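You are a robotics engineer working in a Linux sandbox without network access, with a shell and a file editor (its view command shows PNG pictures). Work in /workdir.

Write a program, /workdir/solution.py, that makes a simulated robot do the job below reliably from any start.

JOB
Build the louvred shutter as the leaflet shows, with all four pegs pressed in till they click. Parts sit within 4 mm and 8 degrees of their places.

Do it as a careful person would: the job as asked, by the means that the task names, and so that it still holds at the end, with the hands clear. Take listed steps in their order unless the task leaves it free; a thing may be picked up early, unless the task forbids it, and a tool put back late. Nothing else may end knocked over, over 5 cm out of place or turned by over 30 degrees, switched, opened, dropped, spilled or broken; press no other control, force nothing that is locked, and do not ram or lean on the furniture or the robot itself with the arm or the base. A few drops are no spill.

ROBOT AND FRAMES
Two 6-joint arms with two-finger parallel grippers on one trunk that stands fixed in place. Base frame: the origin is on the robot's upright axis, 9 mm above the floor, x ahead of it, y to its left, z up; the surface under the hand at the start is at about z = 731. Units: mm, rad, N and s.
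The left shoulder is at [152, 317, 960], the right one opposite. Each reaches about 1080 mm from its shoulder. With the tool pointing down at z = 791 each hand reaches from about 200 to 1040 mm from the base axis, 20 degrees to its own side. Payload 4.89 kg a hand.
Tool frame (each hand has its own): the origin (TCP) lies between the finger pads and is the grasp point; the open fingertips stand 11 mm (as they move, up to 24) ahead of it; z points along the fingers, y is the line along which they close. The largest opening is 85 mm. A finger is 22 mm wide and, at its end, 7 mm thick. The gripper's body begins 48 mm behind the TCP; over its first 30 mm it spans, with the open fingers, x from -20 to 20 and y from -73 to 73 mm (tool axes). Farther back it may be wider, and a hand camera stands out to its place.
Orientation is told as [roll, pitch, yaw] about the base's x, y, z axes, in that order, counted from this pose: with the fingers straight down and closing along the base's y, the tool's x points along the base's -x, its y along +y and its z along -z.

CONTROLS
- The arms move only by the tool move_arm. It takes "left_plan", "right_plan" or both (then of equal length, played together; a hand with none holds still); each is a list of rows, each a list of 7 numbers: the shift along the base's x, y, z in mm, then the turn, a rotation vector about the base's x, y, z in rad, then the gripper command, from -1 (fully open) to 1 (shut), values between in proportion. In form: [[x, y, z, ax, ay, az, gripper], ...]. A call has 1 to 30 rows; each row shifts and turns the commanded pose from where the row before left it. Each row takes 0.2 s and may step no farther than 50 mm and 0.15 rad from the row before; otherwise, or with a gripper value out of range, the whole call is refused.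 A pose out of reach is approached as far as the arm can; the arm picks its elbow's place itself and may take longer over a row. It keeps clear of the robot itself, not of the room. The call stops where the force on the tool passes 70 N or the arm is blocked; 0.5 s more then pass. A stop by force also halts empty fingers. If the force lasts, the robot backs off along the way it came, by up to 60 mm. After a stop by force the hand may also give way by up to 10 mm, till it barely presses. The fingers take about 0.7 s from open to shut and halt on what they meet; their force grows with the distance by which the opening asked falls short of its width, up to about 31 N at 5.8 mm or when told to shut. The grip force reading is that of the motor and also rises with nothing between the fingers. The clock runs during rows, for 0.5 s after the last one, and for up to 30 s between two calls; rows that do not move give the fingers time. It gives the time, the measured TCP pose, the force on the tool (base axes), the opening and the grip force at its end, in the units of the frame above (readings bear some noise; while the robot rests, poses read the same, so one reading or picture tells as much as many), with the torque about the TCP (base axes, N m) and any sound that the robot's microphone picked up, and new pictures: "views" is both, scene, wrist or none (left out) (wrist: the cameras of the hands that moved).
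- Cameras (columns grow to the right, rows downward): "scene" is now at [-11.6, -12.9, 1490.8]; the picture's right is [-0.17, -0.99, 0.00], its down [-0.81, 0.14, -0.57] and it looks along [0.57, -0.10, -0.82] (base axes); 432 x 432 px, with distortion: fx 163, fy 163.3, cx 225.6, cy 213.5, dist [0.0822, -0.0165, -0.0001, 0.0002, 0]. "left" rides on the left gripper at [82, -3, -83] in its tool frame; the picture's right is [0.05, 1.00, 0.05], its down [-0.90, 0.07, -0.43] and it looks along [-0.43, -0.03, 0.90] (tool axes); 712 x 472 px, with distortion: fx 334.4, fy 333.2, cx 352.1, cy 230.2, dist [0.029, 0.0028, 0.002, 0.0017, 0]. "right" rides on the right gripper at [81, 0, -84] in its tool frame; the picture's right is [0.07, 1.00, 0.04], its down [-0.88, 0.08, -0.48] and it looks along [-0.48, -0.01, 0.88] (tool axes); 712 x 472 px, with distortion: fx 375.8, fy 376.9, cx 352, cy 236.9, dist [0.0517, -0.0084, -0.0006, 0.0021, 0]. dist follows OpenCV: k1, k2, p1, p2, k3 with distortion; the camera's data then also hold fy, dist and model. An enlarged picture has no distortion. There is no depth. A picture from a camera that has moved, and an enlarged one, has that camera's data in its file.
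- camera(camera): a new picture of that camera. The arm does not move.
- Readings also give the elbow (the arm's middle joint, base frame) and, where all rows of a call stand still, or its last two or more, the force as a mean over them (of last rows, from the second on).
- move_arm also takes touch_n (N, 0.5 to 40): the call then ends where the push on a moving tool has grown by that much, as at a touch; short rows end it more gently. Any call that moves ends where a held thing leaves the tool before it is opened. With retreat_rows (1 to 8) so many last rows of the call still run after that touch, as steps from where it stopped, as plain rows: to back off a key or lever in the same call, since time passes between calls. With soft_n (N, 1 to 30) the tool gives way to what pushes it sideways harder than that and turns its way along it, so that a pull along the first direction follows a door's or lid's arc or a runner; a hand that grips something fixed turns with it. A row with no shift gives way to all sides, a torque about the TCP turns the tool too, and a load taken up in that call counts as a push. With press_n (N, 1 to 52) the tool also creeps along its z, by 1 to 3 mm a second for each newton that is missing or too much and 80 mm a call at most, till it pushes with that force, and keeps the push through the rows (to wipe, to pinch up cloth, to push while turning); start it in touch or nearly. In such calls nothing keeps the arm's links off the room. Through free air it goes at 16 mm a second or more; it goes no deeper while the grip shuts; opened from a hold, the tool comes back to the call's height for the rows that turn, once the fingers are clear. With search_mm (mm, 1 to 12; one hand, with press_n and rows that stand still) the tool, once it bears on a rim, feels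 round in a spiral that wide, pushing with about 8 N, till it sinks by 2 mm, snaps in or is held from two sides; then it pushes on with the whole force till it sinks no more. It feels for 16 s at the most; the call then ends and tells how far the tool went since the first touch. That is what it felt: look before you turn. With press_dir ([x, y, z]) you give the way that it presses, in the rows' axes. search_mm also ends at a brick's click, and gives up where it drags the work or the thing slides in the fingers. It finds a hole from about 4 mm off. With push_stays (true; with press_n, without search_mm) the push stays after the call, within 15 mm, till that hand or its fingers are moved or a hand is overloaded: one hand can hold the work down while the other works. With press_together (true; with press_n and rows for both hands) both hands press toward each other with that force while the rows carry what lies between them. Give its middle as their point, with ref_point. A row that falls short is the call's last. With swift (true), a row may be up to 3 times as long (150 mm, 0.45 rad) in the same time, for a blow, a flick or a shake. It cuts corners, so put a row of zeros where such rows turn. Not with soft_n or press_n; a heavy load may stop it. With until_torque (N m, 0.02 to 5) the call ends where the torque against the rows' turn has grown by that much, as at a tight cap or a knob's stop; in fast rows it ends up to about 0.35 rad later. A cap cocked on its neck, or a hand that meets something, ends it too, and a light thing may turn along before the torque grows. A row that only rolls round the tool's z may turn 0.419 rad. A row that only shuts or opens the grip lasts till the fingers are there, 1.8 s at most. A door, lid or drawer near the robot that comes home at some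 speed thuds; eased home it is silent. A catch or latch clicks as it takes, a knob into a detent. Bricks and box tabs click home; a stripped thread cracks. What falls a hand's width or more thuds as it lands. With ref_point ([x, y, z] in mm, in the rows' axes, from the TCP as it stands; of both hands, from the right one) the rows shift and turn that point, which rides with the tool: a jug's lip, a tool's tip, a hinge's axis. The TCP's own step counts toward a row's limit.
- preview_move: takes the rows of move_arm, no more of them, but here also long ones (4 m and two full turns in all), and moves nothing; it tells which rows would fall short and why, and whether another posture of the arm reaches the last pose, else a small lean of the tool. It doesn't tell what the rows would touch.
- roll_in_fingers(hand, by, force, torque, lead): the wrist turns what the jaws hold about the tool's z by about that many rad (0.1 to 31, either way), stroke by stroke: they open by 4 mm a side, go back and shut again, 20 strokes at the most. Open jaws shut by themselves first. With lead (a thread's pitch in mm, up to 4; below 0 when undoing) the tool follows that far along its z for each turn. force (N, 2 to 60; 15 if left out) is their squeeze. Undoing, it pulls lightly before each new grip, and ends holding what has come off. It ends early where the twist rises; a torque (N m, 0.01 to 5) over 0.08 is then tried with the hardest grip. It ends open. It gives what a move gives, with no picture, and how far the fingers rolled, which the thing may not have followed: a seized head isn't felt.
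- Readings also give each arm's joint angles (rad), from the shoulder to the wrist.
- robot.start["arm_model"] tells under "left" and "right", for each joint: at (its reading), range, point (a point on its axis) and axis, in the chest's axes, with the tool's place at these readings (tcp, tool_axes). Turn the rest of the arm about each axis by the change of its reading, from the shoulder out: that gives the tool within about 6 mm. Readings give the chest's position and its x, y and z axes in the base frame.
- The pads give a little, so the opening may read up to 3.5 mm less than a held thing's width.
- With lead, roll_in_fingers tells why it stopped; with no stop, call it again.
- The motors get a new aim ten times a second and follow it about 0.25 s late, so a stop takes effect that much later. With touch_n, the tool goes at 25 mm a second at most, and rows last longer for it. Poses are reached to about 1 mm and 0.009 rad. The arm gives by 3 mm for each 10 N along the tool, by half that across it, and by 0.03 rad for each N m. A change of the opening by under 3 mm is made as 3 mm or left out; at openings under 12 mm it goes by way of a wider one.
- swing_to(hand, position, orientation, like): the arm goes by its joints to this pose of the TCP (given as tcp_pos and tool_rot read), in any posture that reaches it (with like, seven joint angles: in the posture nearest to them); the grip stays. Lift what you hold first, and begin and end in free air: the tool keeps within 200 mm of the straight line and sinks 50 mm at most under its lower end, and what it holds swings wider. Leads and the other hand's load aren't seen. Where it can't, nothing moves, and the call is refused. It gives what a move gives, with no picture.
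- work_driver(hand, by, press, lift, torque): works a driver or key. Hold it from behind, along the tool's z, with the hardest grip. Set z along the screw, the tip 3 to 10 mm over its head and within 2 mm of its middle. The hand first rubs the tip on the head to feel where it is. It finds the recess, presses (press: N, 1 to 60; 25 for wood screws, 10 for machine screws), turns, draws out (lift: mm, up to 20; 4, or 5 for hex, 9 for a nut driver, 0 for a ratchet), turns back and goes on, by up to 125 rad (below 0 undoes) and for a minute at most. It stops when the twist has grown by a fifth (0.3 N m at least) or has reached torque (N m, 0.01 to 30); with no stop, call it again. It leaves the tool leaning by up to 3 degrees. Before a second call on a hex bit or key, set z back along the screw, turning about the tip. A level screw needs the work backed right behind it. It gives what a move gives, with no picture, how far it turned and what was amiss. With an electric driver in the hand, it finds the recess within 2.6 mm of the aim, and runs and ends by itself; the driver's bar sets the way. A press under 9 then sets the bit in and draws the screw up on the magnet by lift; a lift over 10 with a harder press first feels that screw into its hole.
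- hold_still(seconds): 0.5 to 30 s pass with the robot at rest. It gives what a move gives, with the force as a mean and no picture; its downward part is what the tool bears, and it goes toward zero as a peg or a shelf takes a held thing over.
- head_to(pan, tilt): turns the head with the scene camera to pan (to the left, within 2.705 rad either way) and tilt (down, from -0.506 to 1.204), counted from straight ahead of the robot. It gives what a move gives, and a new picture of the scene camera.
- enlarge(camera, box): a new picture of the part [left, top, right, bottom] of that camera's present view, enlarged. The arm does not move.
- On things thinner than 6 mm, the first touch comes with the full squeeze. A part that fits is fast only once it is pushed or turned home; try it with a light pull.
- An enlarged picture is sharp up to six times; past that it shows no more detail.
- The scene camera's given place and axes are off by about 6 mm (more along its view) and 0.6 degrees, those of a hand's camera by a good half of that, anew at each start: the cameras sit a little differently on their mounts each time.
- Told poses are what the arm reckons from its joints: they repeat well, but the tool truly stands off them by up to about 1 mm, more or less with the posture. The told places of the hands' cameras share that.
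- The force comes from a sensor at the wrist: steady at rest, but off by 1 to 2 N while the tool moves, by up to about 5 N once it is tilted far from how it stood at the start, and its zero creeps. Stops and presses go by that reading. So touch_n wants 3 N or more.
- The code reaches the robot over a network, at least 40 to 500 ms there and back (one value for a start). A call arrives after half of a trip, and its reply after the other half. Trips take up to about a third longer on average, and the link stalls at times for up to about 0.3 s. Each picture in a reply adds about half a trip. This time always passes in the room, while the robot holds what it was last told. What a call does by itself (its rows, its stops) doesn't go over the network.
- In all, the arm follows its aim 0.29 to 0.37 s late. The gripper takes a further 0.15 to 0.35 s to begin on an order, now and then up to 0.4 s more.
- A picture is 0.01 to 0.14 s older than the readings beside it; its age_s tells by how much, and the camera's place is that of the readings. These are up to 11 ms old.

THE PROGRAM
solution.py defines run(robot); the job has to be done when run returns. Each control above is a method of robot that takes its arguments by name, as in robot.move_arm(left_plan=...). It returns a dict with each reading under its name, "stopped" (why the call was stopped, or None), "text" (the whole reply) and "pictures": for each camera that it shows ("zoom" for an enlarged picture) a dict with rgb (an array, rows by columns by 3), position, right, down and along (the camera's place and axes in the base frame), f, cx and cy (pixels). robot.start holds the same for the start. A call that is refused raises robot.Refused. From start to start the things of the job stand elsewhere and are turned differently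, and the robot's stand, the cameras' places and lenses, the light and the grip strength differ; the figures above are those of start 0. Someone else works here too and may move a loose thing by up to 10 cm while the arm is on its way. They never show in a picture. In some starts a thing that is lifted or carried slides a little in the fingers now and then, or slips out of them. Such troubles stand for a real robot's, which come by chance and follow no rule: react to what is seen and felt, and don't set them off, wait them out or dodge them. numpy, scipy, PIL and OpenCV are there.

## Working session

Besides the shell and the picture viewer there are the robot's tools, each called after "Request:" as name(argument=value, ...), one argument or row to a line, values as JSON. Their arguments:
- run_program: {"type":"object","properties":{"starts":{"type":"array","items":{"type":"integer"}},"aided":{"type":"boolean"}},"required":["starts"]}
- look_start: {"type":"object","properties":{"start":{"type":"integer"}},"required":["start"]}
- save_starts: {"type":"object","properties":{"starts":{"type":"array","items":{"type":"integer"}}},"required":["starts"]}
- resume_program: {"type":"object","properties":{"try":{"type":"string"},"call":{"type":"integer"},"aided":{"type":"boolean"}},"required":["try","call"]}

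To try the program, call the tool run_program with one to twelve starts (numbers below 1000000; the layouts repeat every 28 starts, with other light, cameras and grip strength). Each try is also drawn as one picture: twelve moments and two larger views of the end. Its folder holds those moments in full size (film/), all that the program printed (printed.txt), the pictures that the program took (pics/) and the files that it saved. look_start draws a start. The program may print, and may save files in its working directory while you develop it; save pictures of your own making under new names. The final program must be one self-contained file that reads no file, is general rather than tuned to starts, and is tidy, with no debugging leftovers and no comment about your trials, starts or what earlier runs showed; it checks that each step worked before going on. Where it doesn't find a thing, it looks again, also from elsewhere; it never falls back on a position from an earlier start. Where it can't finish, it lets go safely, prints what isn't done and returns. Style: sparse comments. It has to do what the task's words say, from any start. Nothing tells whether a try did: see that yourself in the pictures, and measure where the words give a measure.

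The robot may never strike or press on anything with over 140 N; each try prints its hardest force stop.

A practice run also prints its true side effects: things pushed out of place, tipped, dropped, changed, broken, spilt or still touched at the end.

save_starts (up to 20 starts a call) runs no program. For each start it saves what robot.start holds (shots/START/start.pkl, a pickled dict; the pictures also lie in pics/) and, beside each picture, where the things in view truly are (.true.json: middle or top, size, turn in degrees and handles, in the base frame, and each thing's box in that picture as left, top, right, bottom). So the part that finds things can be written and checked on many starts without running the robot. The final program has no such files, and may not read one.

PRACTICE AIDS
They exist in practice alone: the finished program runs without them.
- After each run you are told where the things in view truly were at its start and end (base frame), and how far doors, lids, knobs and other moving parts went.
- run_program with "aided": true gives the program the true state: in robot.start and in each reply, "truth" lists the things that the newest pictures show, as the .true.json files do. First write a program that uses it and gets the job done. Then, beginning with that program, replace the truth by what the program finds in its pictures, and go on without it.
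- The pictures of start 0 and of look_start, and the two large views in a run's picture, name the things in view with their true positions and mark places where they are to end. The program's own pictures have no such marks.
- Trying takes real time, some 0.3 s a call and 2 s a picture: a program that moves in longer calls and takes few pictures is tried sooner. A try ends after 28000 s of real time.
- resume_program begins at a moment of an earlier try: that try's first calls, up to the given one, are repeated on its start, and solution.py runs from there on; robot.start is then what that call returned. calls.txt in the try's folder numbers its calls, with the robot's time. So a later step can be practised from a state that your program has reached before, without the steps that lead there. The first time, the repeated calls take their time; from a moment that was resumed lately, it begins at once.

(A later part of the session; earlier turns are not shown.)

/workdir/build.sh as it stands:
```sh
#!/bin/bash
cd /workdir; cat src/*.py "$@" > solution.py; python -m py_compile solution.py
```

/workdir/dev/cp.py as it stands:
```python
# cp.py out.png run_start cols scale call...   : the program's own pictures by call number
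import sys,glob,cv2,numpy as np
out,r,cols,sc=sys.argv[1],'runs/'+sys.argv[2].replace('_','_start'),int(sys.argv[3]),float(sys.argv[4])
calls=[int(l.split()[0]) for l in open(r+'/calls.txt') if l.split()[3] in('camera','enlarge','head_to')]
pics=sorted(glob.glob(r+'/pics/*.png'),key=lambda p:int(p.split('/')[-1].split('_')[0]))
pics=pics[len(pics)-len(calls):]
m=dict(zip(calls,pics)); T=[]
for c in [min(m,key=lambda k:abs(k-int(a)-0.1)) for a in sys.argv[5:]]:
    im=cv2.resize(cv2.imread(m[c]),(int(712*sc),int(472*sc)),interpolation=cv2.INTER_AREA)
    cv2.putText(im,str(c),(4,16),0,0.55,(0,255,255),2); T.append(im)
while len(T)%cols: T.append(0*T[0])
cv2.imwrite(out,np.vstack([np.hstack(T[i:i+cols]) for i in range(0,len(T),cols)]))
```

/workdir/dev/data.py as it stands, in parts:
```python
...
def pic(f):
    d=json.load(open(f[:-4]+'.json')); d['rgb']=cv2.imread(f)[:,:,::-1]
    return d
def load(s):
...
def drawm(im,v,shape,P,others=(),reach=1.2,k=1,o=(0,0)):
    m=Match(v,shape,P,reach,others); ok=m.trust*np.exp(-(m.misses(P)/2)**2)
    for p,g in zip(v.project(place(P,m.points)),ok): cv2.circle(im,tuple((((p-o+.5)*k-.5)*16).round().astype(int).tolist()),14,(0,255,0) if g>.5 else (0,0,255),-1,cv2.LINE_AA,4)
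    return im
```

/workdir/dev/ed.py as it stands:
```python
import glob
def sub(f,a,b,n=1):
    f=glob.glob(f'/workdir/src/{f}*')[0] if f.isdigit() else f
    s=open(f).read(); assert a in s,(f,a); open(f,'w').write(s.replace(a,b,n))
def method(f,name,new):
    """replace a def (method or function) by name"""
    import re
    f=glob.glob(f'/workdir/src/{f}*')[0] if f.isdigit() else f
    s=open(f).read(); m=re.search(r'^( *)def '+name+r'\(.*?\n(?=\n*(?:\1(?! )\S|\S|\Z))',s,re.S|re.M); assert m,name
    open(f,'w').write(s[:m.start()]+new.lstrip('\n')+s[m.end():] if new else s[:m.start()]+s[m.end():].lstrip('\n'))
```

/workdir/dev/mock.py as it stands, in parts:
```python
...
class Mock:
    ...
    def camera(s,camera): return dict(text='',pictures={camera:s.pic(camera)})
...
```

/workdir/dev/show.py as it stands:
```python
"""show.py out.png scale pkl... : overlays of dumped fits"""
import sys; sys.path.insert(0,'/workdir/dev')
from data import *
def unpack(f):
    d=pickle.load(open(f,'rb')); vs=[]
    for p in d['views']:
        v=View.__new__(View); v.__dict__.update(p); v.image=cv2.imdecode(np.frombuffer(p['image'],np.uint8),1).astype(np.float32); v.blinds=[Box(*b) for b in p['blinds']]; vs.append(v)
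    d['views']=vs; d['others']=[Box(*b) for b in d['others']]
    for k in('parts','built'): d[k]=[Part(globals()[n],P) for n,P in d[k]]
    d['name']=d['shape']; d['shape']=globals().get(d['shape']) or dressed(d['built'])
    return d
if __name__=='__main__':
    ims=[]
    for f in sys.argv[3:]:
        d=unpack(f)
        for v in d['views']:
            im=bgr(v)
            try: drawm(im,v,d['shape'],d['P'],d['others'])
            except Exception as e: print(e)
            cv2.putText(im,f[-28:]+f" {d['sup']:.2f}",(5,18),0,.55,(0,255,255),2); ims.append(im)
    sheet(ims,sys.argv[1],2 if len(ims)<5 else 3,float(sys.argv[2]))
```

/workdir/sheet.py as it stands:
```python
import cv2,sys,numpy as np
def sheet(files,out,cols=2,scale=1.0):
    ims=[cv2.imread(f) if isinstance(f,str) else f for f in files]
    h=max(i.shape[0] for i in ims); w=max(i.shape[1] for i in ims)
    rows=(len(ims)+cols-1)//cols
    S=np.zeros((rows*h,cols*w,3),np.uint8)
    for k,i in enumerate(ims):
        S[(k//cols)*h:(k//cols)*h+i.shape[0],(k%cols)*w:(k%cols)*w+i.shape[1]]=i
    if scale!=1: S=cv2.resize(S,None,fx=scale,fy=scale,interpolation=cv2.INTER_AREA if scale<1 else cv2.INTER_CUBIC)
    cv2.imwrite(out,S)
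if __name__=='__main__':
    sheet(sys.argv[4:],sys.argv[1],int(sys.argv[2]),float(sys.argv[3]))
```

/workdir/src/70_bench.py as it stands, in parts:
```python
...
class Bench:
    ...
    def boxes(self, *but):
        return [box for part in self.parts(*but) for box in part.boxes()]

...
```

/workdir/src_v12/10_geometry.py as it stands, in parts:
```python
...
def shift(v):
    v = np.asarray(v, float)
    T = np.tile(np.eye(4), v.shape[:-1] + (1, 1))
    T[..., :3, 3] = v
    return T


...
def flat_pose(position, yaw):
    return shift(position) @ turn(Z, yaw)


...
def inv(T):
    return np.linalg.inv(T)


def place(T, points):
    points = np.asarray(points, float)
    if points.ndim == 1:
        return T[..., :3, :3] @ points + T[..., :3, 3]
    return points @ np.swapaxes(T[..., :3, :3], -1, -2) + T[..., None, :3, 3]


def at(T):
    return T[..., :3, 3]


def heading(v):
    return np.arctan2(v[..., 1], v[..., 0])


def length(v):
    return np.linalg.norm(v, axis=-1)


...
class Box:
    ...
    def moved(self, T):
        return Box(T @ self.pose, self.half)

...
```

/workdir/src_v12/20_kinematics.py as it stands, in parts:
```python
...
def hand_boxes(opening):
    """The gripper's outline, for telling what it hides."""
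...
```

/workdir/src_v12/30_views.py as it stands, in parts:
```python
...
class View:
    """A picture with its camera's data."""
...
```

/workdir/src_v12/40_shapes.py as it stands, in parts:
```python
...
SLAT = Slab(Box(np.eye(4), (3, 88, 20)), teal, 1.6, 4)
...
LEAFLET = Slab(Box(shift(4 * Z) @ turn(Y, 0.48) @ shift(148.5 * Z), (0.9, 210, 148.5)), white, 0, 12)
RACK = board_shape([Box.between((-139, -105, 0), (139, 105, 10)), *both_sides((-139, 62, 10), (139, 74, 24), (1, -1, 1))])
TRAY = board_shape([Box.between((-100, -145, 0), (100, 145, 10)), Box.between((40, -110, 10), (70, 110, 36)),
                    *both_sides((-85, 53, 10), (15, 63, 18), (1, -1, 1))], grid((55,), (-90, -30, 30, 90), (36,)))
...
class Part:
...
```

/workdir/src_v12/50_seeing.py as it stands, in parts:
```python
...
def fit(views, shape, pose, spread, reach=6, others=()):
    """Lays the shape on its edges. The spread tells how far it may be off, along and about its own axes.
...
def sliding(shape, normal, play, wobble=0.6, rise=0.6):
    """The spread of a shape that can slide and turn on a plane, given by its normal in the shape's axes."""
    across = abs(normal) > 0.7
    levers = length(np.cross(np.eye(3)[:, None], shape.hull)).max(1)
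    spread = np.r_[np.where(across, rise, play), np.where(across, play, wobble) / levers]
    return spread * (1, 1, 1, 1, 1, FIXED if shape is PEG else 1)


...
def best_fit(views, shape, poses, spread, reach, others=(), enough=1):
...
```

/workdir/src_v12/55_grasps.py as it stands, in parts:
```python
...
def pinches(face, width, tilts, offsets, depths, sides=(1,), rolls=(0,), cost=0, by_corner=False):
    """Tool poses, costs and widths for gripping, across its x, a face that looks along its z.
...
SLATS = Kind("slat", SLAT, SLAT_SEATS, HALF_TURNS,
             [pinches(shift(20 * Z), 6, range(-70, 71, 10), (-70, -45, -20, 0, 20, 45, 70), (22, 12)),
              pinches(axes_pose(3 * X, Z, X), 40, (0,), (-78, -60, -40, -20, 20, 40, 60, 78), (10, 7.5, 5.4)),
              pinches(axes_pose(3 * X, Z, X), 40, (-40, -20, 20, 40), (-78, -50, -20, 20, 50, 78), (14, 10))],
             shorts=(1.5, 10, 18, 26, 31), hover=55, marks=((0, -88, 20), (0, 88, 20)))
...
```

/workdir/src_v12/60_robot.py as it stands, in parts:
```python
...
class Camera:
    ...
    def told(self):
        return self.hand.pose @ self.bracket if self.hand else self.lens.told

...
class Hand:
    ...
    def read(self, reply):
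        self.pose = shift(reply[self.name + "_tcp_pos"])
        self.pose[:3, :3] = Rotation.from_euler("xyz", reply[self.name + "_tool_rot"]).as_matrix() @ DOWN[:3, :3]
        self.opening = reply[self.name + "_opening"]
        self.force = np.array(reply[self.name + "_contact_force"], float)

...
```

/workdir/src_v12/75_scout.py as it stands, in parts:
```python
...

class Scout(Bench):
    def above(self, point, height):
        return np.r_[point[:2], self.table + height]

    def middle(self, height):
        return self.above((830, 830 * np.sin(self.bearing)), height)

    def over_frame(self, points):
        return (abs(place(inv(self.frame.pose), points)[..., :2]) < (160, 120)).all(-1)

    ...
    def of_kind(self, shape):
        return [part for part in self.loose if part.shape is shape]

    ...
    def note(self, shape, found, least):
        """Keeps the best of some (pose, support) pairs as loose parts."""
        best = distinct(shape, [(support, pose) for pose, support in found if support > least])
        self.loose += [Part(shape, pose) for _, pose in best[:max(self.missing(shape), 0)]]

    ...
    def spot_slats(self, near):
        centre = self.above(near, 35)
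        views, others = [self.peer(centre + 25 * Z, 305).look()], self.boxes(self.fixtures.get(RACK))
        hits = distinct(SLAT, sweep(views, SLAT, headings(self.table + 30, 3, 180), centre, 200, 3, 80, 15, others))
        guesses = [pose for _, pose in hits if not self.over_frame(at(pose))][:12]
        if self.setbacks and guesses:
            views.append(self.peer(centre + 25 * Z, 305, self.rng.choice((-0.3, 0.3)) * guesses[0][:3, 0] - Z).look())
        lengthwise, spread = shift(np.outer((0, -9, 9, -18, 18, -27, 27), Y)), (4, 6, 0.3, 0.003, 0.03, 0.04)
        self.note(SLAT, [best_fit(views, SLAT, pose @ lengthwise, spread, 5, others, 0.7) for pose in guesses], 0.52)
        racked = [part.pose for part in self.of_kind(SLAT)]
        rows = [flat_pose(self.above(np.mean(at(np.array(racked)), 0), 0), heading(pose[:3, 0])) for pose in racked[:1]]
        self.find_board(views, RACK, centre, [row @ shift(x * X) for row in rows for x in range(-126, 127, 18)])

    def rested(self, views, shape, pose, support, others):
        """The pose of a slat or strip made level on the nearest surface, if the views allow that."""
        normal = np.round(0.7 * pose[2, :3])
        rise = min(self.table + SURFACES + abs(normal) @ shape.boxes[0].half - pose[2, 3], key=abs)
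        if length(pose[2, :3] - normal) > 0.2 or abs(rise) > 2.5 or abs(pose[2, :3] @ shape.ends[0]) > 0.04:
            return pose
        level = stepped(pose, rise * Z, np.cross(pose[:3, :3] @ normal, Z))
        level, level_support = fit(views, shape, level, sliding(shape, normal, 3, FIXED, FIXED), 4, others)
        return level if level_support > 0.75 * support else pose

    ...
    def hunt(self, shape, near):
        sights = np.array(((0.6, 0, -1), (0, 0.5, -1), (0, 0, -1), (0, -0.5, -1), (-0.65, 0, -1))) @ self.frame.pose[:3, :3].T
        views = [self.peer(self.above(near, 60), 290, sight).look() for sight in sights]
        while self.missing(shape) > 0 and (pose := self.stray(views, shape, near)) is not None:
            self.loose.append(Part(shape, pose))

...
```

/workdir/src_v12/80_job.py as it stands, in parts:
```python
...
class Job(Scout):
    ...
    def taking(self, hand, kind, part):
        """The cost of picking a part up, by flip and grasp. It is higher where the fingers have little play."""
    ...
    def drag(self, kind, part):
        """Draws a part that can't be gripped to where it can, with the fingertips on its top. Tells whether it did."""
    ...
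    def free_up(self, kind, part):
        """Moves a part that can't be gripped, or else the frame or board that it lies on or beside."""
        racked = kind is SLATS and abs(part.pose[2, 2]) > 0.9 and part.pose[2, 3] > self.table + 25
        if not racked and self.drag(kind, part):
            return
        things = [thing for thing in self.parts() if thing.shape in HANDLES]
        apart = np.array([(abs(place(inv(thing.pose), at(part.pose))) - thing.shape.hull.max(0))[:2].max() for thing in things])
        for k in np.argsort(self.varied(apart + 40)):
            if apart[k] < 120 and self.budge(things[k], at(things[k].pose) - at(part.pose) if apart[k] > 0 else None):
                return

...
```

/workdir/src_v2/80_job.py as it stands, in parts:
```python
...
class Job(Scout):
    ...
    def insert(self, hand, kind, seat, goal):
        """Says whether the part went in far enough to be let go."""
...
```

```bash
cd /workdir && cat dev/plan.py dev/data.py; sed -n 150,185p src/50_seeing.py; python dev/tm.py 047_2087 184 460; ls runs/047_start2087/pics | sed -n '1,8p;100,104p'
```

```text
"""planner-only dry run on the true layout: plan.py KINDS N..."""
import sys; sys.path.insert(0,'/workdir/dev')
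from data import *
import time
Ws=pickle.load(open('dev/worlds.pkl','rb'))
class R:
    Refused=KeyError
def world(n):
    r=R(); r.start=pickle.load(open(f'shots/{n}/start.pkl','rb')); j=Job(r); W=Ws[n]
    j.frame=Part(FRAME,W['F']); j.table=W['F'][2,3]
    j.fixtures={sh:Part(sh,W[k]) for sh,k in((LEAFLET,'leaf'),(TRAY,'tray'),(RACK,'rack'))}
    return j,W
def upto(n,name):
    j,W=world(n)
    for kind in (SLATS,STRIPS,PEGS):
        if kind.name==name: j.loose=[Part(kind.shape,P if name!='peg' or P[2,2]>.98 else axes_pose(at(P),Z,P[:3,2])) for P in W[name]]; return j,kind
        j.built+=[Part(kind.shape,s) for s in kind.seats]
def one(a):
    n,names=a; out=[]; t=time.time()
    for name in names:
        j,kind=upto(n,name); o=[]
        try:
            for k in range(len(kind.seats)):
                seats=kind.seats[k:]; hand,part,g=j.plan_pick(kind,seats); w=kind.widths[g]; T=part.pose@kind.grasps[g]
                s=f"{hand.name[0]}{np.degrees(np.arccos(-T[2,2])):.0f}"+(f"g{hand.gap(T[None],w+6,j.obstacles(part))[0]:.1f}" if name!='slat' else ''); j.loose.remove(part)
                for passes in range(4):
                    hand.load,hand.hold,hand.width=kind.shape,inv(kind.grasps[g]),kind.widths[g]
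                    if hand.width==kind.width:
                        (c,),(goal,)=j.homing(hand,kind,seats[0],kind.grasps[g][None])
                        if np.isfinite(c): break
                    if passes==3: raise Setback('out of reach')
                    if hand.width==38: s+='L'; g=0; continue
                    _,f,g=j.plan_handover(hand,kind,seats[0]); hand.load=None; hand=j.other(hand); s+='H'
                hand.load=None; T=j.frame.pose@seats[0]@goal@kind.grasps[g]
                o.append(s+f">{np.degrees(np.arccos(-T[2,2])):.0f}"); j.built.append(Part(kind.shape,seats[0]))
        except Setback as e: o.append('FAIL '+str(e))
        out.append(' '.join(o))
    print(n,' | '.join(out),f'{time.time()-t:.0f}s',flush=True)
if __name__=='__main__':
    from multiprocessing import Pool
    Pool(2).map(one,[(int(a),sys.argv[1].split(',')) for a in sys.argv[2:] or sorted(Ws)],1)
import sys,os,glob,json,pickle
os.chdir('/workdir'); sys.path.insert(0,'/workdir')
from sheet import sheet
for f in sorted(glob.glob('src/*.py')): exec(compile(open(f).read(),f,'exec'))
np.set_printoptions(precision=2,suppress=True,linewidth=200)
STARTS=[s for s in range(112,140) if s not in(124,138)]
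def pic(f):
    d=json.load(open(f[:-4]+'.json')); d['rgb']=cv2.imread(f)[:,:,::-1]
    return d
def load(s):
    r=[x for x in glob.glob(f'runs/0*_start{s}') if int(x[5:8])<=10][0]
    meta,truth=pickle.load(open(r+'/meta.pkl','rb'))
    fs=sorted(glob.glob(r+'/pics/*.png'))[3:]
    fs=fs[:len(meta)]
    vs=[]
    for f,m in zip(fs,meta):
        v=View(pic(f)); v.label=m['label'].split()[0]; v.T=m['T']; v.file=f
        v.cam=m['cam'] if m['cam']!='zoom' else (m['label'].split()+['scene'])[1]
        if v.cam!='scene': v.blinds=[b.moved(m['T'][v.cam]) for b in hand_boxes(85)]
        vs.append(v)
    return vs,truth
def bgr(v): return np.clip(v.image[:,:,::-1],0,255).astype(np.uint8).copy()
def draw(im,v,shape,pose,col=(0,0,255),others=()):
    e=shape.outline(place(inv(pose),at(v.pose))); P=place(pose,e[:,0]); P=P[v.sees(P,others)]
    for p in v.project(P): cv2.circle(im,tuple((p*16).round().astype(int).tolist()),12,col,-1,cv2.LINE_AA,4)
    return im
def tpose(t,z=None): return flat_pose([*t['centre'][:2],t['centre'][2] if z is None else z],np.radians(t['yaw']))
def dyaw(A,B,m=360): return (np.degrees(heading(A[:3,0])-heading(B[:3,0]))+m/2)%m-m/2
def loadc(s):
    vs,tr=load(s); c=pickle.load(open('dev/cal.pkl','rb'))[s]
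    for v in vs: v.pose=nudged(v.told,c[v.cam])
    return vs,tr,c['Fleft']
def yaws(z,step,span=360,about=0): return flat_pose((0,0,z),about+np.radians(np.arange(-span/2,span/2,step)))
def drawm(im,v,shape,P,others=(),reach=1.2,k=1,o=(0,0)):
    m=Match(v,shape,P,reach,others); ok=m.trust*np.exp(-(m.misses(P)/2)**2)
    for p,g in zip(v.project(place(P,m.points)),ok): cv2.circle(im,tuple((((p-o+.5)*k-.5)*16).round().astype(int).tolist()),14,(0,255,0) if g>.5 else (0,0,255),-1,cv2.LINE_AA,4)
    return im
def sliding(shape, normal, play, wobble=0.6, rise=0.6):
    """The spread of a shape that can slide and turn on a plane, given by its normal in the shape's axes."""
    across = abs(normal) > 0.7
    levers = length(np.cross(np.eye(3)[:, None], shape.hull)).max(1)
    spread = np.r_[np.where(across, rise, play), np.where(across, play, wobble) / levers]
    return spread * (1, 1, 1, 1, 1, FIXED if shape is PEG else 1)


def distinct(shape, found):
    """Of (merit, pose) pairs, those that do not lie in a better one."""
    kept = []
    for merit, pose in sorted(found, key=lambda f: -f[0]):
        if all(box.distance(at(pose)) > 6 for _, other in kept for box in Part(shape, other).boxes()):
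            kept.append((merit, pose))
    return kept


def best_fit(views, shape, poses, spread, reach, others=(), enough=1):
    best = None, -1.0
    for pose in poses:
        best = max(fit(views, shape, pose, spread, reach, others), best, key=lambda found: found[1])
        if best[1] > enough:
            break
    return best


def adjust_mount(sightings, frame, frame_spread, mount_spread):
    """The frame pose and the camera's correction that explain all (view, fitted pose) pairs, and the least support."""
    matches = [Match(view, FRAME, pose, 1.2) for view, pose in sightings]
    spread = np.r_[frame_spread, mount_spread]
    x = np.zeros(12)
    for softness in (200, 6, 3):
        x = solve(lambda x: np.concatenate([m.misses(nudged(frame, x), nudged(m.view.told, x[6:])) for m in matches]),
                  0.3 * np.concatenate([m.trust for m in matches]), spread, x, softness)
    frame = nudged(frame, x)
    return frame, x[6:], min(m.agreeing(frame, nudged(m.view.told, x[6:])).sum() / max(m.sought, 1) for m in matches)
C184 3.8 C186 7.3 2.1 2.6 1.9 2.8 1.8 2.1 3.8 C195 2.7 C197 5.3 E199 E200 E201 E202 3.8 C204 4.9 C206 9.9 C208 5.1 C210 10.1 C212 2.5 C214 2.5 C216 2.0 C218 2.6 C220 12.2 C222 6.5 2.0 2.6 1.9 2.8 2.1 2.0 3.9 C231 2.8 C233 5.4 E235 E236 E237 E238 4.4 C240 6.4 C242 5.9 C244 5.1 C246 9.9 C248 3.4 C250 3.1 C252 2.4 C254 2.6 C256 12.0 C258 7.2 2.0 2.7 1.8 2.8 1.6 2.1 5.0 C267 3.7 C269 6.9 E271 E272 E273 E274 3.6 C276 5.4 C278 8.6 C280 5.5 C282 11.6 C284 2.8 C286 2.4 C288 2.0 C290 3.0 C292 13.5 C294 3.3 C296 5.3 E298 E299 E300 E301 3.6 C303 6.4 C305 8.6 C307 2.6 C309 2.6 C311 2.0 C313 3.2 C315 12.8 C317 3.4 C319 5.5 E321 E322 E323 E324 3.6 C326 5.1 C328 7.5 C330 5.8 C332 9.8 C334 2.8 C336 2.6 C338 2.0 C340 3.0 C342 13.6 C344 3.7 C346 7.8 E348 E349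 E350 E351 3.6 C353 7.7 C355 8.4 C357 3.5 C359 2.2 C361 2.7 C363 2.8 C365 13.2 C367 2.8 C369 5.5 E371 E372 E373 E374 3.6 C376 5.8 C378 9.5 C380 5.3 C382 8.1 C384 3.6 C386 4.8 C388 4.1 C390 2.4 C392 11.8 C394 3.8 C396 5.4 E398 E399 E400 E401 4.3 C403 4.5 C405 7.1 C407 5.8 C409 12.6 C411 2.8 C413 2.4 C415 2.6 C417 3.4 C419 12.2 C421 3.0 C423 5.5 E425 E426 E427 E428 4.4 C430 4.2 C432 6.0 C434 4.5 C436 8.9 C438 3.2 C440 2.5 C442 3.6 C444 2.7 C446 15.2 2.0 C449 1.7 C451 2.2 2.7 1.8 2.0 C456 6.4 C458 6.3 8.6
000_left.json
000_left.png
000_right.json
000_right.png
000_scene.json
000_scene.png
001_scene.json
001_scene.png
133_right.png
136_right.json
136_right.png
142_right.json
142_right.png
```

```bash
cd /workdir && cat > dev/t61.py <<'E'
import sys; sys.path.insert(0,'/workdir/dev')
from show import *
import data
RUN='runs/047_start2087'
calls=[int(l.split()[0]) for l in open(RUN+'/calls.txt') if l.split()[3] in('camera','enlarge','head_to')]
pics=sorted(glob.glob(RUN+'/pics/*.png'),key=lambda p:int(p.split('/')[-1].split('_')[0])); pics=pics[len(pics)-len(calls):]
M=dict(zip(calls,pics))
D=unpack('runs/048_start2087/f053_stray.pkl'); E=unpack('runs/048_start2087/f065_measure_hold.pkl')
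MOUNT={'right':inv(E['views'][0].told)@E['views'][0].pose,'left':inv(E['views'][1].told)@E['views'][1].pose}
class R: Refused=KeyError
def job():
    r=R(); r.start=pickle.load(open('shots/2087/start.pkl','rb')); j=Job(r); j.table=D['table']
    j.frame=D['parts'][0]; j.fixtures={p.shape:p for p in D['parts'] if p.shape in(RACK,TRAY,LEAFLET)}
    j.built=[Part(SLAT,s) for s in SLATS.seats[:6]]
    return j
def view(j,c):
    v=View(pic(M[c])); nm=M[c].split('_')[-1][:-4]; v.pose=v.told@MOUNT[nm]; h=j.hands[nm=='right']
    v.blinds=[b.moved(v.told@inv(h.camera.bracket)) for b in hand_boxes(85)]; return v
def ps(T): return f"{at(T).round(1)} z{T[2,:3].round(2)}"
if __name__=='__main__':
  for first in map(int,sys.argv[1:]):
    j=job(); j.fixtures[RACK]=Part(RACK,shift((-113,-32,0))@j.fixtures[RACK].pose); j.setbacks=4
    it=iter([c for c in calls if c>=first])
    class Cam:
        def look(s): return view(j,next(it))
    j.peer=lambda *a,**k:Cam()
    j.spot_slats(at(j.fixtures[RACK].pose)); print(first,'spot',[ps(p.pose) for p in j.loose],'rack',ps(j.fixtures[RACK].pose))
    if not j.loose: j.spot_slats(np.array((900,-200,0.))); print('  spot',[ps(p.pose) for p in j.loose])
    j.hunt(SLAT,np.array((895,-200,0.))); print('  hunt',[ps(p.pose) for p in j.loose])
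    print('  taking',[[j.taking(h,SLATS,p).min().round(1) for h in j.hands] for p in j.loose],flush=True)
    pickle.dump([(p.pose) for p in [j.fixtures[RACK]]+j.loose],open(f'/tmp/s{first}.pkl','wb'))
E
echo
```

```text
(no output)
```

Request:
save_starts(
  starts=[2087],
)

```text
shots/2087: start.pkl, pics/000_scene.true.json, pics/000_right.true.json, pics/000_left.true.json
```

```bash
cd /workdir && export OMP_NUM_THREADS=1 OPENBLAS_NUM_THREADS=1; (python dev/t61.py 276 303 326 353 > /tmp/a.txt 2>&1 & python dev/t61.py 376 403 430 > /tmp/b.txt 2>&1; wait); cat /tmp/a.txt /tmp/b.txt; python dev/cp.py v/a.png 047_2087 3 0.7 430 432 436 438 440 442 444 449 456
```

```text
276 spot [] rack [ 793.9 -204.4  733.7] z[-0. -0.  1.]
  spot ['[ 916.3 -196.6  765.6] z[-0.03  0.    1.  ]']
  hunt ['[ 916.3 -196.6  765.6] z[-0.03  0.    1.  ]', '[ 892.7 -196.7  766.6] z[-0.96  0.01  0.27]']
  taking [[np.float64(inf), np.float64(inf)], [np.float64(inf), np.float64(inf)]]
303 spot ['[ 917.  -196.4  765.8] z[ 0.03 -0.    1.  ]'] rack [ 787.4 -204.6  733.5] z[-0. -0.  1.]
  hunt ['[ 917.  -196.4  765.8] z[ 0.03 -0.    1.  ]', '[ 891.5 -196.3  767.4] z[-0.9   0.    0.43]']
  taking [[np.float64(inf), np.float64(inf)], [np.float64(inf), np.float64(inf)]]
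326 spot [] rack [ 787.3 -204.7  733.3] z[ 0. -0.  1.]
  spot ['[ 916.2 -196.5  765.7] z[-0.03  0.    1.  ]']
  hunt ['[ 916.2 -196.5  765.7] z[-0.03  0.    1.  ]', '[ 892.9 -195.9  766.3] z[-0.97 -0.    0.24]']
  taking [[np.float64(7.0), np.float64(3.1)], [np.float64(inf), np.float64(inf)]]
353 spot ['[ 917.2 -195.7  765.6] z[ 0.04 -0.    1.  ]'] rack [ 787.2 -204.6  733.7] z[ 0. -0.  1.]
  hunt ['[ 917.2 -195.7  765.6] z[ 0.04 -0.    1.  ]', '[ 891.5 -196.3  767.4] z[-0.89  0.    0.45]']
  taking [[np.float64(inf), np.float64(inf)], [np.float64(inf), np.float64(inf)]]
376 spot [] rack [ 740.7 -207.8  733.5] z[ 0. -0.  1.]
  spot ['[ 916.5 -196.4  765.5] z[-0.01 -0.    1.  ]']
  hunt ['[ 916.5 -196.4  765.5] z[-0.01 -0.    1.  ]', '[ 891.5 -196.   767.2] z[-0.9  -0.    0.44]']
  taking [[np.float64(inf), np.float64(inf)], [np.float64(inf), np.float64(inf)]]
403 spot [] rack [ 787.4 -204.8  733.7] z[-0. -0.  1.]
  spot ['[ 916.3 -196.5  765.6] z[-0.03  0.    1.  ]']
  hunt ['[ 916.3 -196.5  765.6] z[-0.03  0.    1.  ]', '[ 893.  -196.2  766.2] z[-0.98  0.    0.2 ]']
  taking [[np.float64(6.9), np.float64(2.1)], [np.float64(inf), np.float64(inf)]]
430 spot [] rack [ 787.5 -204.9  733.3] z[ 0. -0.  1.]
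  spot ['[ 916.  -196.5  765.6] z[-0.03 -0.    1.  ]']
  hunt ['[ 916.  -196.5  765.6] z[-0.03 -0.    1.  ]', '[ 893.  -196.2  766.9] z[ 0.97  0.   -0.23]']
  taking [[np.float64(inf), np.float64(inf)], [np.float64(inf), np.float64(inf)]]
```

View /workdir/v/a.png

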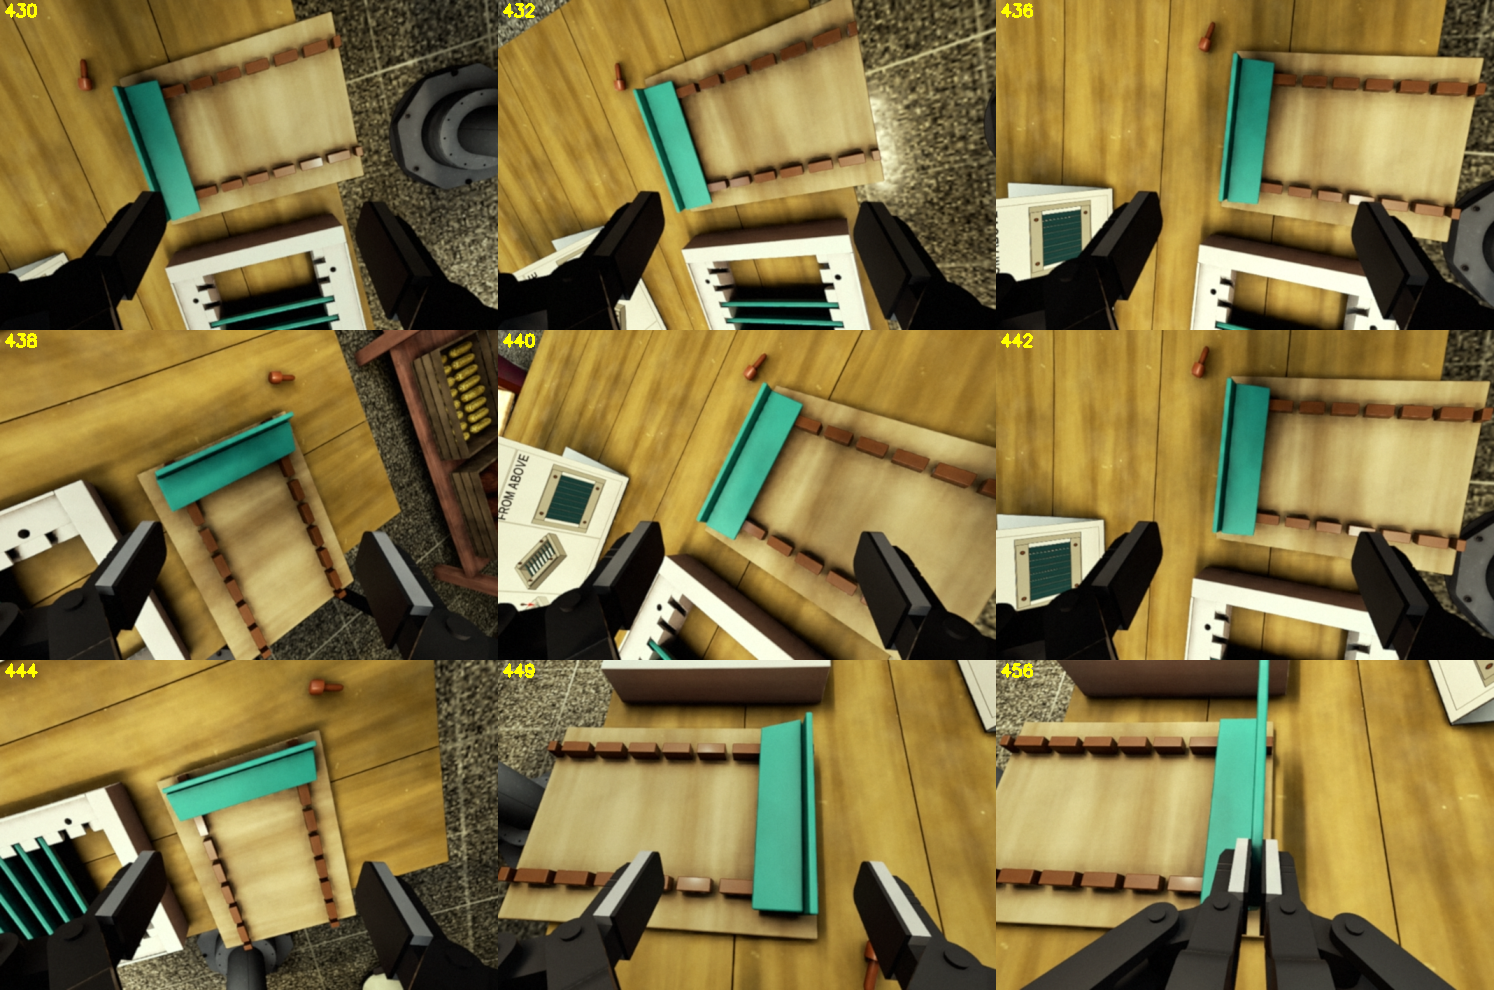

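```bash
cd /workdir && export OMP_NUM_THREADS=1 OPENBLAS_NUM_THREADS=1; cat > dev/t62.py <<'E'
# racked picks of aided runs: close_in's fit from an upright start
import sys,re; sys.path.insert(0,'/workdir/dev')
from show import *
def one(RUN):
    calls=[int(l.split()[0]) for l in open(RUN+'/calls.txt') if l.split()[3] in('camera','enlarge','head_to')]
    pics=sorted(glob.glob(RUN+'/pics/*.png'),key=lambda p:int(p.split('/')[-1].split('_')[0]))
    if len(pics)<len(calls): return []
    M=dict(zip(calls,pics[len(pics)-len(calls):])); out=[]; cur=None; rng=np.random.default_rng(1)
    for l in open(RUN+'/log.txt'):
        m=re.search(r'^\[(\d+) .*plan_pick (\w+) \[\s*(\S+)\s+(\S+)\s+(\S+)\s*\] grasp (\d+) .* w6 ',l)
        if m: cur=m; continue
        m=re.search(r'^\[(\d+) .*jaws \w+ 0 -> (\S+) at',l)
        if m and cur:
            c,cur=cur,None; f=f'{RUN}/f{int(m[1])+2:03d}_check_hold.pkl'
            if not os.path.exists(f): continue
            d=unpack(f); v0=d['views'][0]; hp=d['hands'][c[2]=='right'][0]; p0=np.array([float(c[i]) for i in(3,4,5)])
            if abs(p0[2]-d['table']-30)>1.5: continue
            vs=[]
            for k in calls:
                if int(c[1])<k<int(m[1]):
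                    v=View(pic(M[k])); v.pose=v.told@inv(v0.told)@v0.pose; v.blinds=[b.moved(v.told@inv(v0.told)@hp) for b in hand_boxes(85)]; vs.append(v)
            P=hp@d['hands'][c[2]=='right'][2]; yaw=heading(P[:3,0])
            start=flat_pose(p0,yaw); others=[b for p in d['parts'] for b in p.boxes()]; r=[RUN[5:],int(m[1]),float(m[2]),len(vs)]
            for wob in(0.6,0.1):
                guesses=[start,*(start@shift(k*e) for k in(9,18,27) for e in SLAT.ends)]
                pose,sup=max((best_fit(vs,SLAT,guesses,sliding(SLAT,Z,3,wob),reach,others,0.6) for reach in(5,2)),key=lambda p:p[1])
                r+=[round(sup,2),round(np.degrees(pose[2,0]),1),*place(inv(start)@pose,20*Z)[:2].round(1)]
            out.append(r)
    return out
from multiprocessing import Pool
R=sum(Pool(2).map(one,[os.path.dirname(f) for a in sys.argv[1:] for f in sorted(glob.glob(f'runs/{a}*/log.txt'))],1),[])
A=np.array([r[2:] for r in R]); print(len(A),'sup',np.percentile(A[:,[2,6]],[0,2,10,50],axis=0).T,'lean',np.percentile(abs(A[:,[3,7]]),[50,90,98,100],axis=0).T)
for r in R:
    if abs(r[5])>3.5 or r[2]>6.5 or r[8]<r[4]-.08 or r[8]<.5: print(*r)
E
time python dev/t62.py 03 04
```

```text
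239 sup [[0.29 0.61 0.67 0.83]
 [0.45 0.52 0.64 0.83]] lean [[0.4 1.2 2.9 6.2]
 [0.2 0.5 0.6 0.7]]
034_start2032 59 6.0 2 0.68 2.2 0.3 0.5 0.6 0.5 0.5 0.6
034_start2032 240 6.0 2 0.69 5.0 -1.3 -0.4 0.61 0.1 -1.2 -0.4
034_start2032 261 6.0 2 0.56 -5.2 6.0 -0.3 0.53 0.3 5.9 0.2
034_start2034 230 6.0 2 0.82 5.6 -2.0 -0.7 0.57 0.1 -1.8 0.2
035_start2046 188 6.3 2 0.64 1.9 -3.5 -0.7 0.51 0.1 -3.6 0.0
035_start2047 135 7.5 2 0.51 0.9 -2.7 -0.8 0.51 0.1 -2.7 -0.8
035_start2047 159 6.0 2 0.65 -0.2 5.4 0.8 0.55 0.1 5.3 0.8
035_start2047 180 6.0 2 0.65 -0.3 5.1 0.5 0.56 0.2 5.0 0.7
035_start2047 204 6.0 2 0.69 2.6 6.0 -0.3 0.58 0.5 6.2 -0.2
035_start2047 225 6.0 2 0.64 0.4 5.1 -0.2 0.52 0.2 5.0 0.1
048_start2087 60 7.2 2 0.51 2.7 -4.4 -0.3 0.51 0.0 -4.4 -0.4
048_start2087 88 6.1 2 0.29 6.2 4.0 -16.2 0.45 -0.5 8.8 0.4
048_start2087 343 6.1 2 0.7 3.2 -1.2 1.1 0.54 0.3 -1.0 0.8
real	0m31.778s
user	0m53.590s
sys	0m0.584s
```

```bash
cd /workdir && export OMP_NUM_THREADS=1 OPENBLAS_NUM_THREADS=1; python - <<'E'
s=open('dev/t62.py').read()
s=s.replace("for wob in(0.6,0.1):","for wob in(0.1,0.6):").replace("            out.append(r)\n","""            if sup<.6:
                fp,fs=best_fit(vs,SLAT,shift(4*Z)@guesses,(5,5,5,.1,.1,.1),9)
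                print(r[:2],sup.round(2),'free',fs.round(2),np.degrees(fp[2,:2]),place(inv(start)@fp,20*Z),'no others',fit(vs,SLAT,pose,sliding(SLAT,Z,3),2)[1],flush=True)
                for k,v in enumerate(vs): cv2.imwrite(f'/tmp/o_{r[0]}_{r[1]}_{k}.png',drawm(bgr(v),v,SLAT,pose,others))
            out.append(r)
""")
open('/tmp/t.py','w').write(s[:s.index('A=np.array')])
E
rm -f /tmp/o_*; python /tmp/t.py 034 035 048; python - <<'E'
import sys,glob,cv2; sys.path.insert(0,'/workdir')
from sheet import sheet
f=sorted(glob.glob('/tmp/o_*2047*')+glob.glob('/tmp/o_*_60_*')); print(f)
sheet([cv2.imread(x) for x in f],'/workdir/v/a.png',2,1.0)
E
```

```text
['034_start2032', 261] 0.56 free 0.54 [-5.61  0.01] [ 5.97 -0.33 20.47] no others 0.5115096966115568
['035_start2047', 135] 0.51 free 0.49 [ 3.52 -0.14] [-2.96 -0.8  20.75] no others 0.48005996529346223
['048_start2087', 60] 0.51 free 0.48 [ 4.74 -0.06] [-4.72 -1.03 20.79] no others 0.47943760672224234
['048_start2087', 88] 0.29 free 0.65 [-2.81 -0.4 ] [ 9.11 -0.67 20.97] no others 0.32083937898662096
['048_start2087', 196] 0.53 free 0.51 [-0.17  0.64] [ 0.42  1.28 18.65] no others 0.5048171864620076
['/tmp/o_035_start2047_135_0.png', '/tmp/o_035_start2047_135_1.png', '/tmp/o_048_start2087_60_0.png', '/tmp/o_048_start2087_60_1.png']
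```

View /workdir/v/a.png

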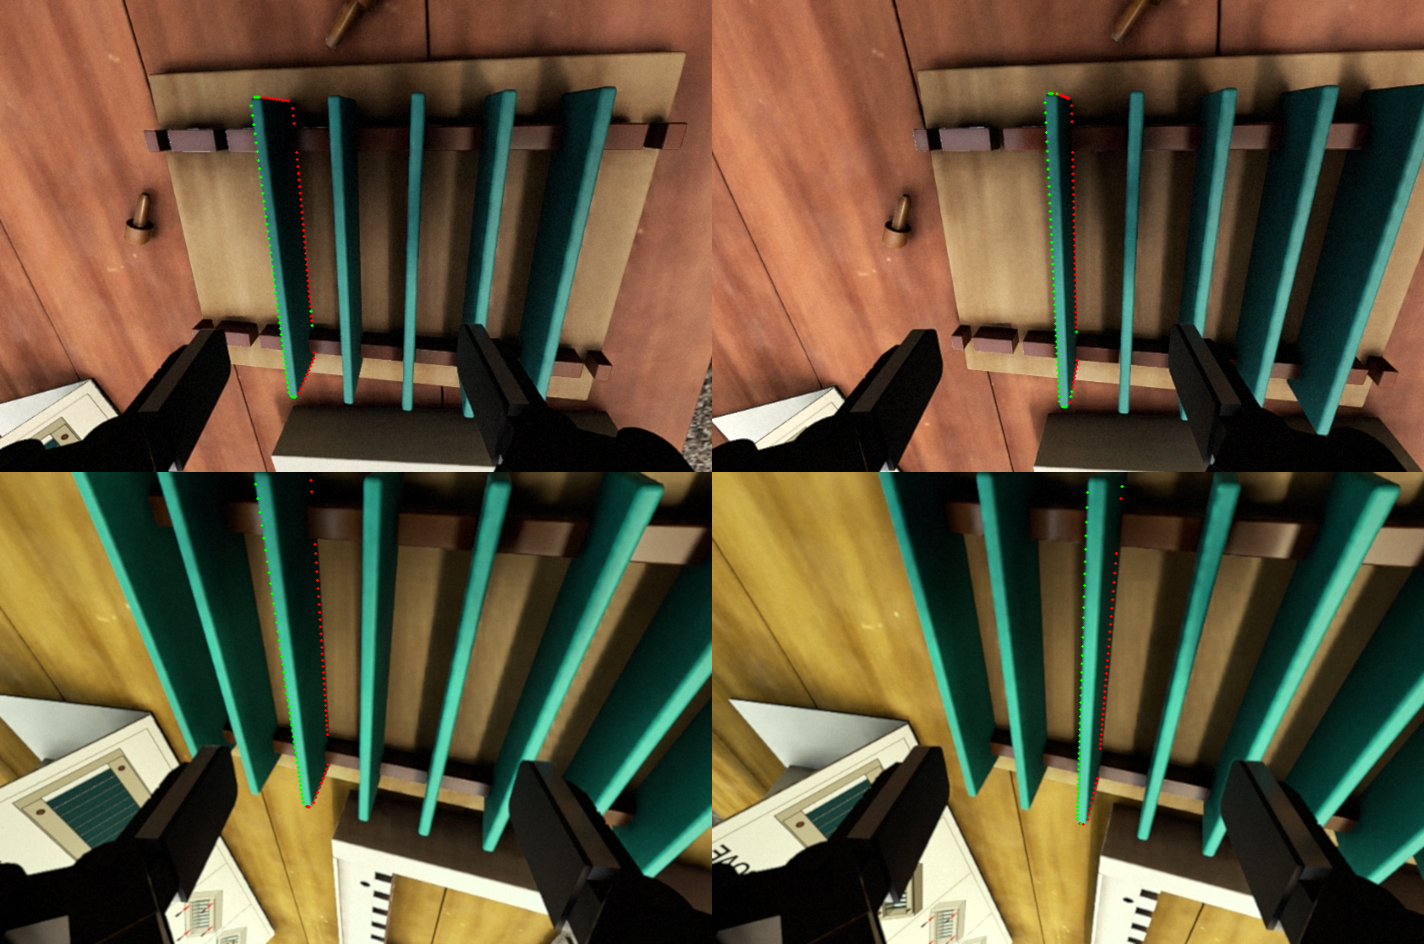

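```bash
cd /workdir && export OMP_NUM_THREADS=1 OPENBLAS_NUM_THREADS=1; python - <<'E'
import sys; sys.path.insert(0,'dev')
from ed import *
sub('75','''        self.note(SLAT, [best_fit(views, SLAT, pose @ lengthwise, spread, 5, others, 0.7) for pose in guesses], 0.52)
''','''        found = [best_fit(views, SLAT, pose @ lengthwise, spread, 5, others, 0.7) for pose in guesses]
        self.note(SLAT, [(righted(pose), support) for pose, support in found], 0.52)
''')
sub('75','''class Scout(Bench):
''','''def righted(pose):
    """A racked slat's pose set upright about its top edge. Its lower edge often lies in shadow."""
    return flat_pose(place(pose, 20 * Z) - 20 * Z, heading(pose[:3, 0]))


class Scout(Bench):
''')
sub('75','if length(pose[2, :3] - normal) > 0.2 or','if length(pose[2, :3] - normal) > 0.25 or')
sub('80','''        """Moves a part that can't be gripped, or else the frame or board that it lies on or beside."""
        racked = kind is SLATS and abs(part.pose[2, 2]) > 0.9 and part.pose[2, 3] > self.table + 25
        if not racked and self.drag(kind, part):
            return
''','''        """Moves one of the parts that can't be gripped, or else the frame or board that the given one lies on or beside."""
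        for loose in self.rng.permutation(self.of_kind(kind.shape)):
            racked = kind is SLATS and abs(loose.pose[2, 2]) > 0.9 and loose.pose[2, 3] > self.table + 25
            if not racked and self.drag(kind, loose):
                return
''')
sub('55','''(-70, -45, -20, 0, 20, 45, 70), (22, 12)),
''','''(-70, -45, -20, 0, 20, 45, 70), (22, 12)),
              pinches(shift(20 * Z), 6, (-10, 0, 10), (-20, 0, 20), (8,), cost=16),
''')
E
cat > dev/t63.py <<'E'
import sys; sys.path.insert(0,'/workdir/dev')
from t61 import *
import time
for f in(276,303,326,353,376,403,430):
    rack,*ps_=pickle.load(open(f'/tmp/s{f}.pkl','rb')); j=job(); j.fixtures[RACK]=Part(RACK,rack); j.loose=[Part(SLAT,p) for p in ps_]
    t=time.time(); s=str([[j.taking(h,SLATS,p).min().round(1).item() for h in j.hands] for p in j.loose])
    j.go=lambda *a,**k:None; j.haul=lambda *a:print('haul')
    for h in j.hands: h.feel=h.line=lambda *a,**k:None
    j.free_up(SLATS,j.loose[0]); print(f,s,[at(p.pose)-at(q) for p,q in zip(j.loose,ps_)],round(time.time()-t))
E
python dev/t63.py; sed -i 's/^if __name__/if __name__/' dev/t61.py; python - <<'E'
import sys; sys.path.insert(0,'/workdir/dev')
from t61 import *
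j=job(); j.built=[]; del j.fixtures[RACK]
it=iter([c for c in calls if c>=43])
class Cam:
    def look(s): return view(j,next(it))
j.peer=lambda *a,**k:Cam()
j.spot_slats(np.array((880,-175,0.))); j.hunt(SLAT,np.array((914,-172,0.)))
for p in j.loose: print(ps(p.pose))
E
```

```text
276 [[inf, 16.8], [inf, inf]] [array([0., 0., 0.]), array([-9.  ,  7.93,  0.  ])] 1
303 [[inf, inf], [inf, inf]] [array([0., 0., 0.]), array([-9.03,  7.9 ,  0.  ])] 1
326 [[7.0, 3.1], [inf, inf]] [array([0., 0., 0.]), array([-9.04,  7.9 ,  0.  ])] 1
353 [[inf, inf], [inf, inf]] [array([0., 0., 0.]), array([-9.03,  7.9 ,  0.  ])] 0
376 [[inf, inf], [inf, inf]] [array([0., 0., 0.]), array([-9.03,  7.9 ,  0.  ])] 0
403 [[6.9, 2.1], [inf, inf]] [array([0., 0., 0.]), array([-11.97,  -0.8 ,   0.  ])] 1
430 [[inf, 16.8], [inf, inf]] [array([0., 0., 0.]), array([-11.97,  -0.8 ,   0.  ])] 0
[ 877.1 -175.2  765.6] z[0. 0. 1.]
[ 912.7 -172.9  765.6] z[0. 0. 1.]
[ 948.7 -171.3  765.2] z[0. 0. 1.]
[ 769.1 -181.1  765.6] z[0. 0. 1.]
[ 805.2 -179.3  765.6] z[0. 0. 1.]
[ 841.3 -177.5  765.6] z[0. 0. 1.]
[ 984.8 -169.9  765.7] z[0. 0. 1.]
[1020.7 -167.8  765.7] z[0. 0. 1.]
```

```bash
cd /workdir && cat > /tmp/par.py <<'E'
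_BUILT=6
_NEAR=(825,450,736)
_YAW=-86.6
_FRAME=(801.5,105.8,735.7)
_LOST=(900,-196,800)
_FIRST=0
E
./build.sh dev/debug.py dev/xresume.py /tmp/par.py; sed -n '268,272p' runs/047_start2087/calls.txt
```

```text
268 619.2 s move_arm
269 619.5 s camera
270 626.4 s move_arm
271 626.6 s enlarge
272 627.0 s enlarge
```

Request:
resume_program(
  try="047_start2087",
  call=270,
  aided=true,
)

```text
start 2087: the program ran to its end; ended at 1406 s after 345 calls; force stops 0; side effects: none; picture: runs/050_start2087/film.png
truly, at the start (base frame, mm): white shutter frame middle [801.0, 105.0, 759.0], turned -87.0 degrees; teal slat middle [1020.0, -169.0, 766.0], turned 3.0 degrees; teal slat middle [984.0, -171.0, 766.0], turned 3.0 degrees; teal slat middle [948.0, -172.0, 766.0], turned 3.0 degrees; teal slat middle [912.0, -174.0, 766.0], turned 3.0 degrees; teal slat middle [876.0, -176.0, 766.0], turned 3.0 degrees; teal slat middle [840.0, -178.0, 766.0], turned 3.0 degrees; teal slat middle [804.0, -179.0, 766.0], turned 3.0 degrees; teal slat middle [768.0, -181.0, 766.0], turned 3.0 degrees; white cover strip middle [753.0, 430.0, 760.0], turned 106.0 degrees; white cover strip middle [827.0, 461.0, 760.0], turned 98.0 degrees; wooden peg middle [924.0, 409.0, 754.0], turned 4.0 degrees; wooden peg middle [886.0, 436.0, 767.0], turned 162.0 degrees; wooden peg middle [869.0, 494.0, 767.0], turned 41.0 degrees; wooden peg middle [974.0, -315.0, 744.0], turned -105.0 degrees; peg board middle [825.0, 450.0, 754.0], turned 16.0 degrees
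truly, at the end (base frame, mm): white shutter frame middle [801.0, 105.0, 759.0], turned -87.0 degrees; teal slat middle [804.0, 31.0, 758.0], turned -87.0 degrees; teal slat middle [805.0, 1.0, 758.0], turned 93.0 degrees; teal slat middle [794.0, 211.0, 758.0], turned -87.0 degrees; teal slat middle [803.0, 61.0, 758.0], turned 93.0 degrees; teal slat middle [802.0, 91.0, 758.0], turned 93.0 degrees; teal slat middle [797.0, 181.0, 758.0], turned -87.0 degrees; teal slat middle [799.0, 121.0, 758.0], turned -87.0 degrees; teal slat middle [798.0, 151.0, 758.0], turned 93.0 degrees; white cover strip middle [897.0, 111.0, 784.0], turned 93.0 degrees; white cover strip middle [704.0, 100.0, 784.0], turned -87.0 degrees; wooden peg middle [902.0, 11.0, 785.0], turned 144.0 degrees; wooden peg middle [891.0, 210.0, 785.0], turned 150.0 degrees; wooden peg middle [699.0, 200.0, 785.0], turned -106.0 degrees; wooden peg middle [710.0, 0.0, 785.0], turned -54.0 degrees; folded red t-shirt middle [750.0, 859.0, 767.0], turned -84.0 degrees
```

```bash
cd /workdir && ./build.sh && grep -e "plan_pick" -e "find SLAT" -e SETBACK -e "drag" -e "haul" -e "] stray" -e "fill" -e PRESS runs/049_*/log.txt | cut -c1-200 | head -24
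```

```text
grep: runs/049_*/log.txt: No such file or directory
```

```bash
cd /workdir && grep -e "plan_pick" -e "find SLAT" -e SETBACK -e "drag" -e "haul" -e "] stray" -e "fill" -e jaws runs/050_*/log.txt | cut -c1-200 | head -20
```

```text
[57 742s r658] stray [ 893.2 -196.   766.3] r[-2.5 79.9  3.1]
[57 742s r658] find SLAT missing 0 [ 917 -196  766] [ 893 -196  766]
[57 742s r658] plan_pick right [ 916.7 -196.1  765.7] grasp 117 [  0.  -22.4  33.8] w6 tilt 10 cam [ 0.1 -1.  -0.2]
[64 769s r677] jaws right 0 -> 6.5 at [ 917.7 -218.   800.7] tilt 10 cam [ 0.1 -1.  -0.2]
[78 802s r722] jaws right 13 -> 12.7 at [784.5   4.4 796.3] tilt 36 cam [-1.   0.  -0.1]
[81 807s r727] fill DONE 7
[81 807s r728] plan_pick right [ 893.2 -196.   766.3] grasp 228 [15.6 20.   0. ] w40 tilt 10 cam [ 0.1 -1.  -0. ]
[85 817s r736] plan_pick right [ 894.5 -195.8  764.1] grasp 228 [15.6 20.   0. ] w40 tilt 4 cam [ 0.1 -1.   0. ]
[92 829s r746] jaws right 0 -> 40.1 at [ 897.3 -215.5  779.4] tilt 5 cam [ 0.1 -1.   0. ]
[100 852s r775] jaws left 0 -> 6.5 at [ 774.4 -215.1  851.1] tilt 52 cam [-1.   0.2 -0.1]
[101 854s r777] jaws right 50 -> 50.4 at [ 794.4 -269.6  836.7] tilt 38 cam [ 0.9 -0.5 -0.1]
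[113 877s r806] jaws left 13 -> 12.7 at [783.7 -38.8 815.4] tilt 39 cam [-0.9  0.1 -0.3]
[116 882s r810] fill DONE 8
[132 920s r849] plan_pick left [826.7 461.  760. ] grasp 76 [30.   0.  21.6] w40 tilt 0 cam [ 0.1 -1.  -0. ]
[139 938s r863] jaws left 0 -> 40.1 at [831.5 431.4 781. ] tilt 0 cam [ 0.1 -1.   0. ]
[150 959s r890] jaws left 47 -> 46.7 at [703.5 129.6 807. ] tilt 0 cam [-0.1  1.   0. ]
[153 965s r895] fill DONE 9
[153 965s r896] plan_pick left [753.5 429.7 760.3] grasp 114 [21.5  0.  24. ] w40 tilt 20 cam [-0.3  0.9 -0.3]
[160 979s r908] jaws left 0 -> 40.1 at [747.5 450.1 784.2] tilt 20 cam [-0.3  0.9 -0.3]
[170 995s r929] jaws left 47 -> 46.7 at [895.2 131.6 808.6] tilt 20 cam [-0.1  0.9 -0.3]
```

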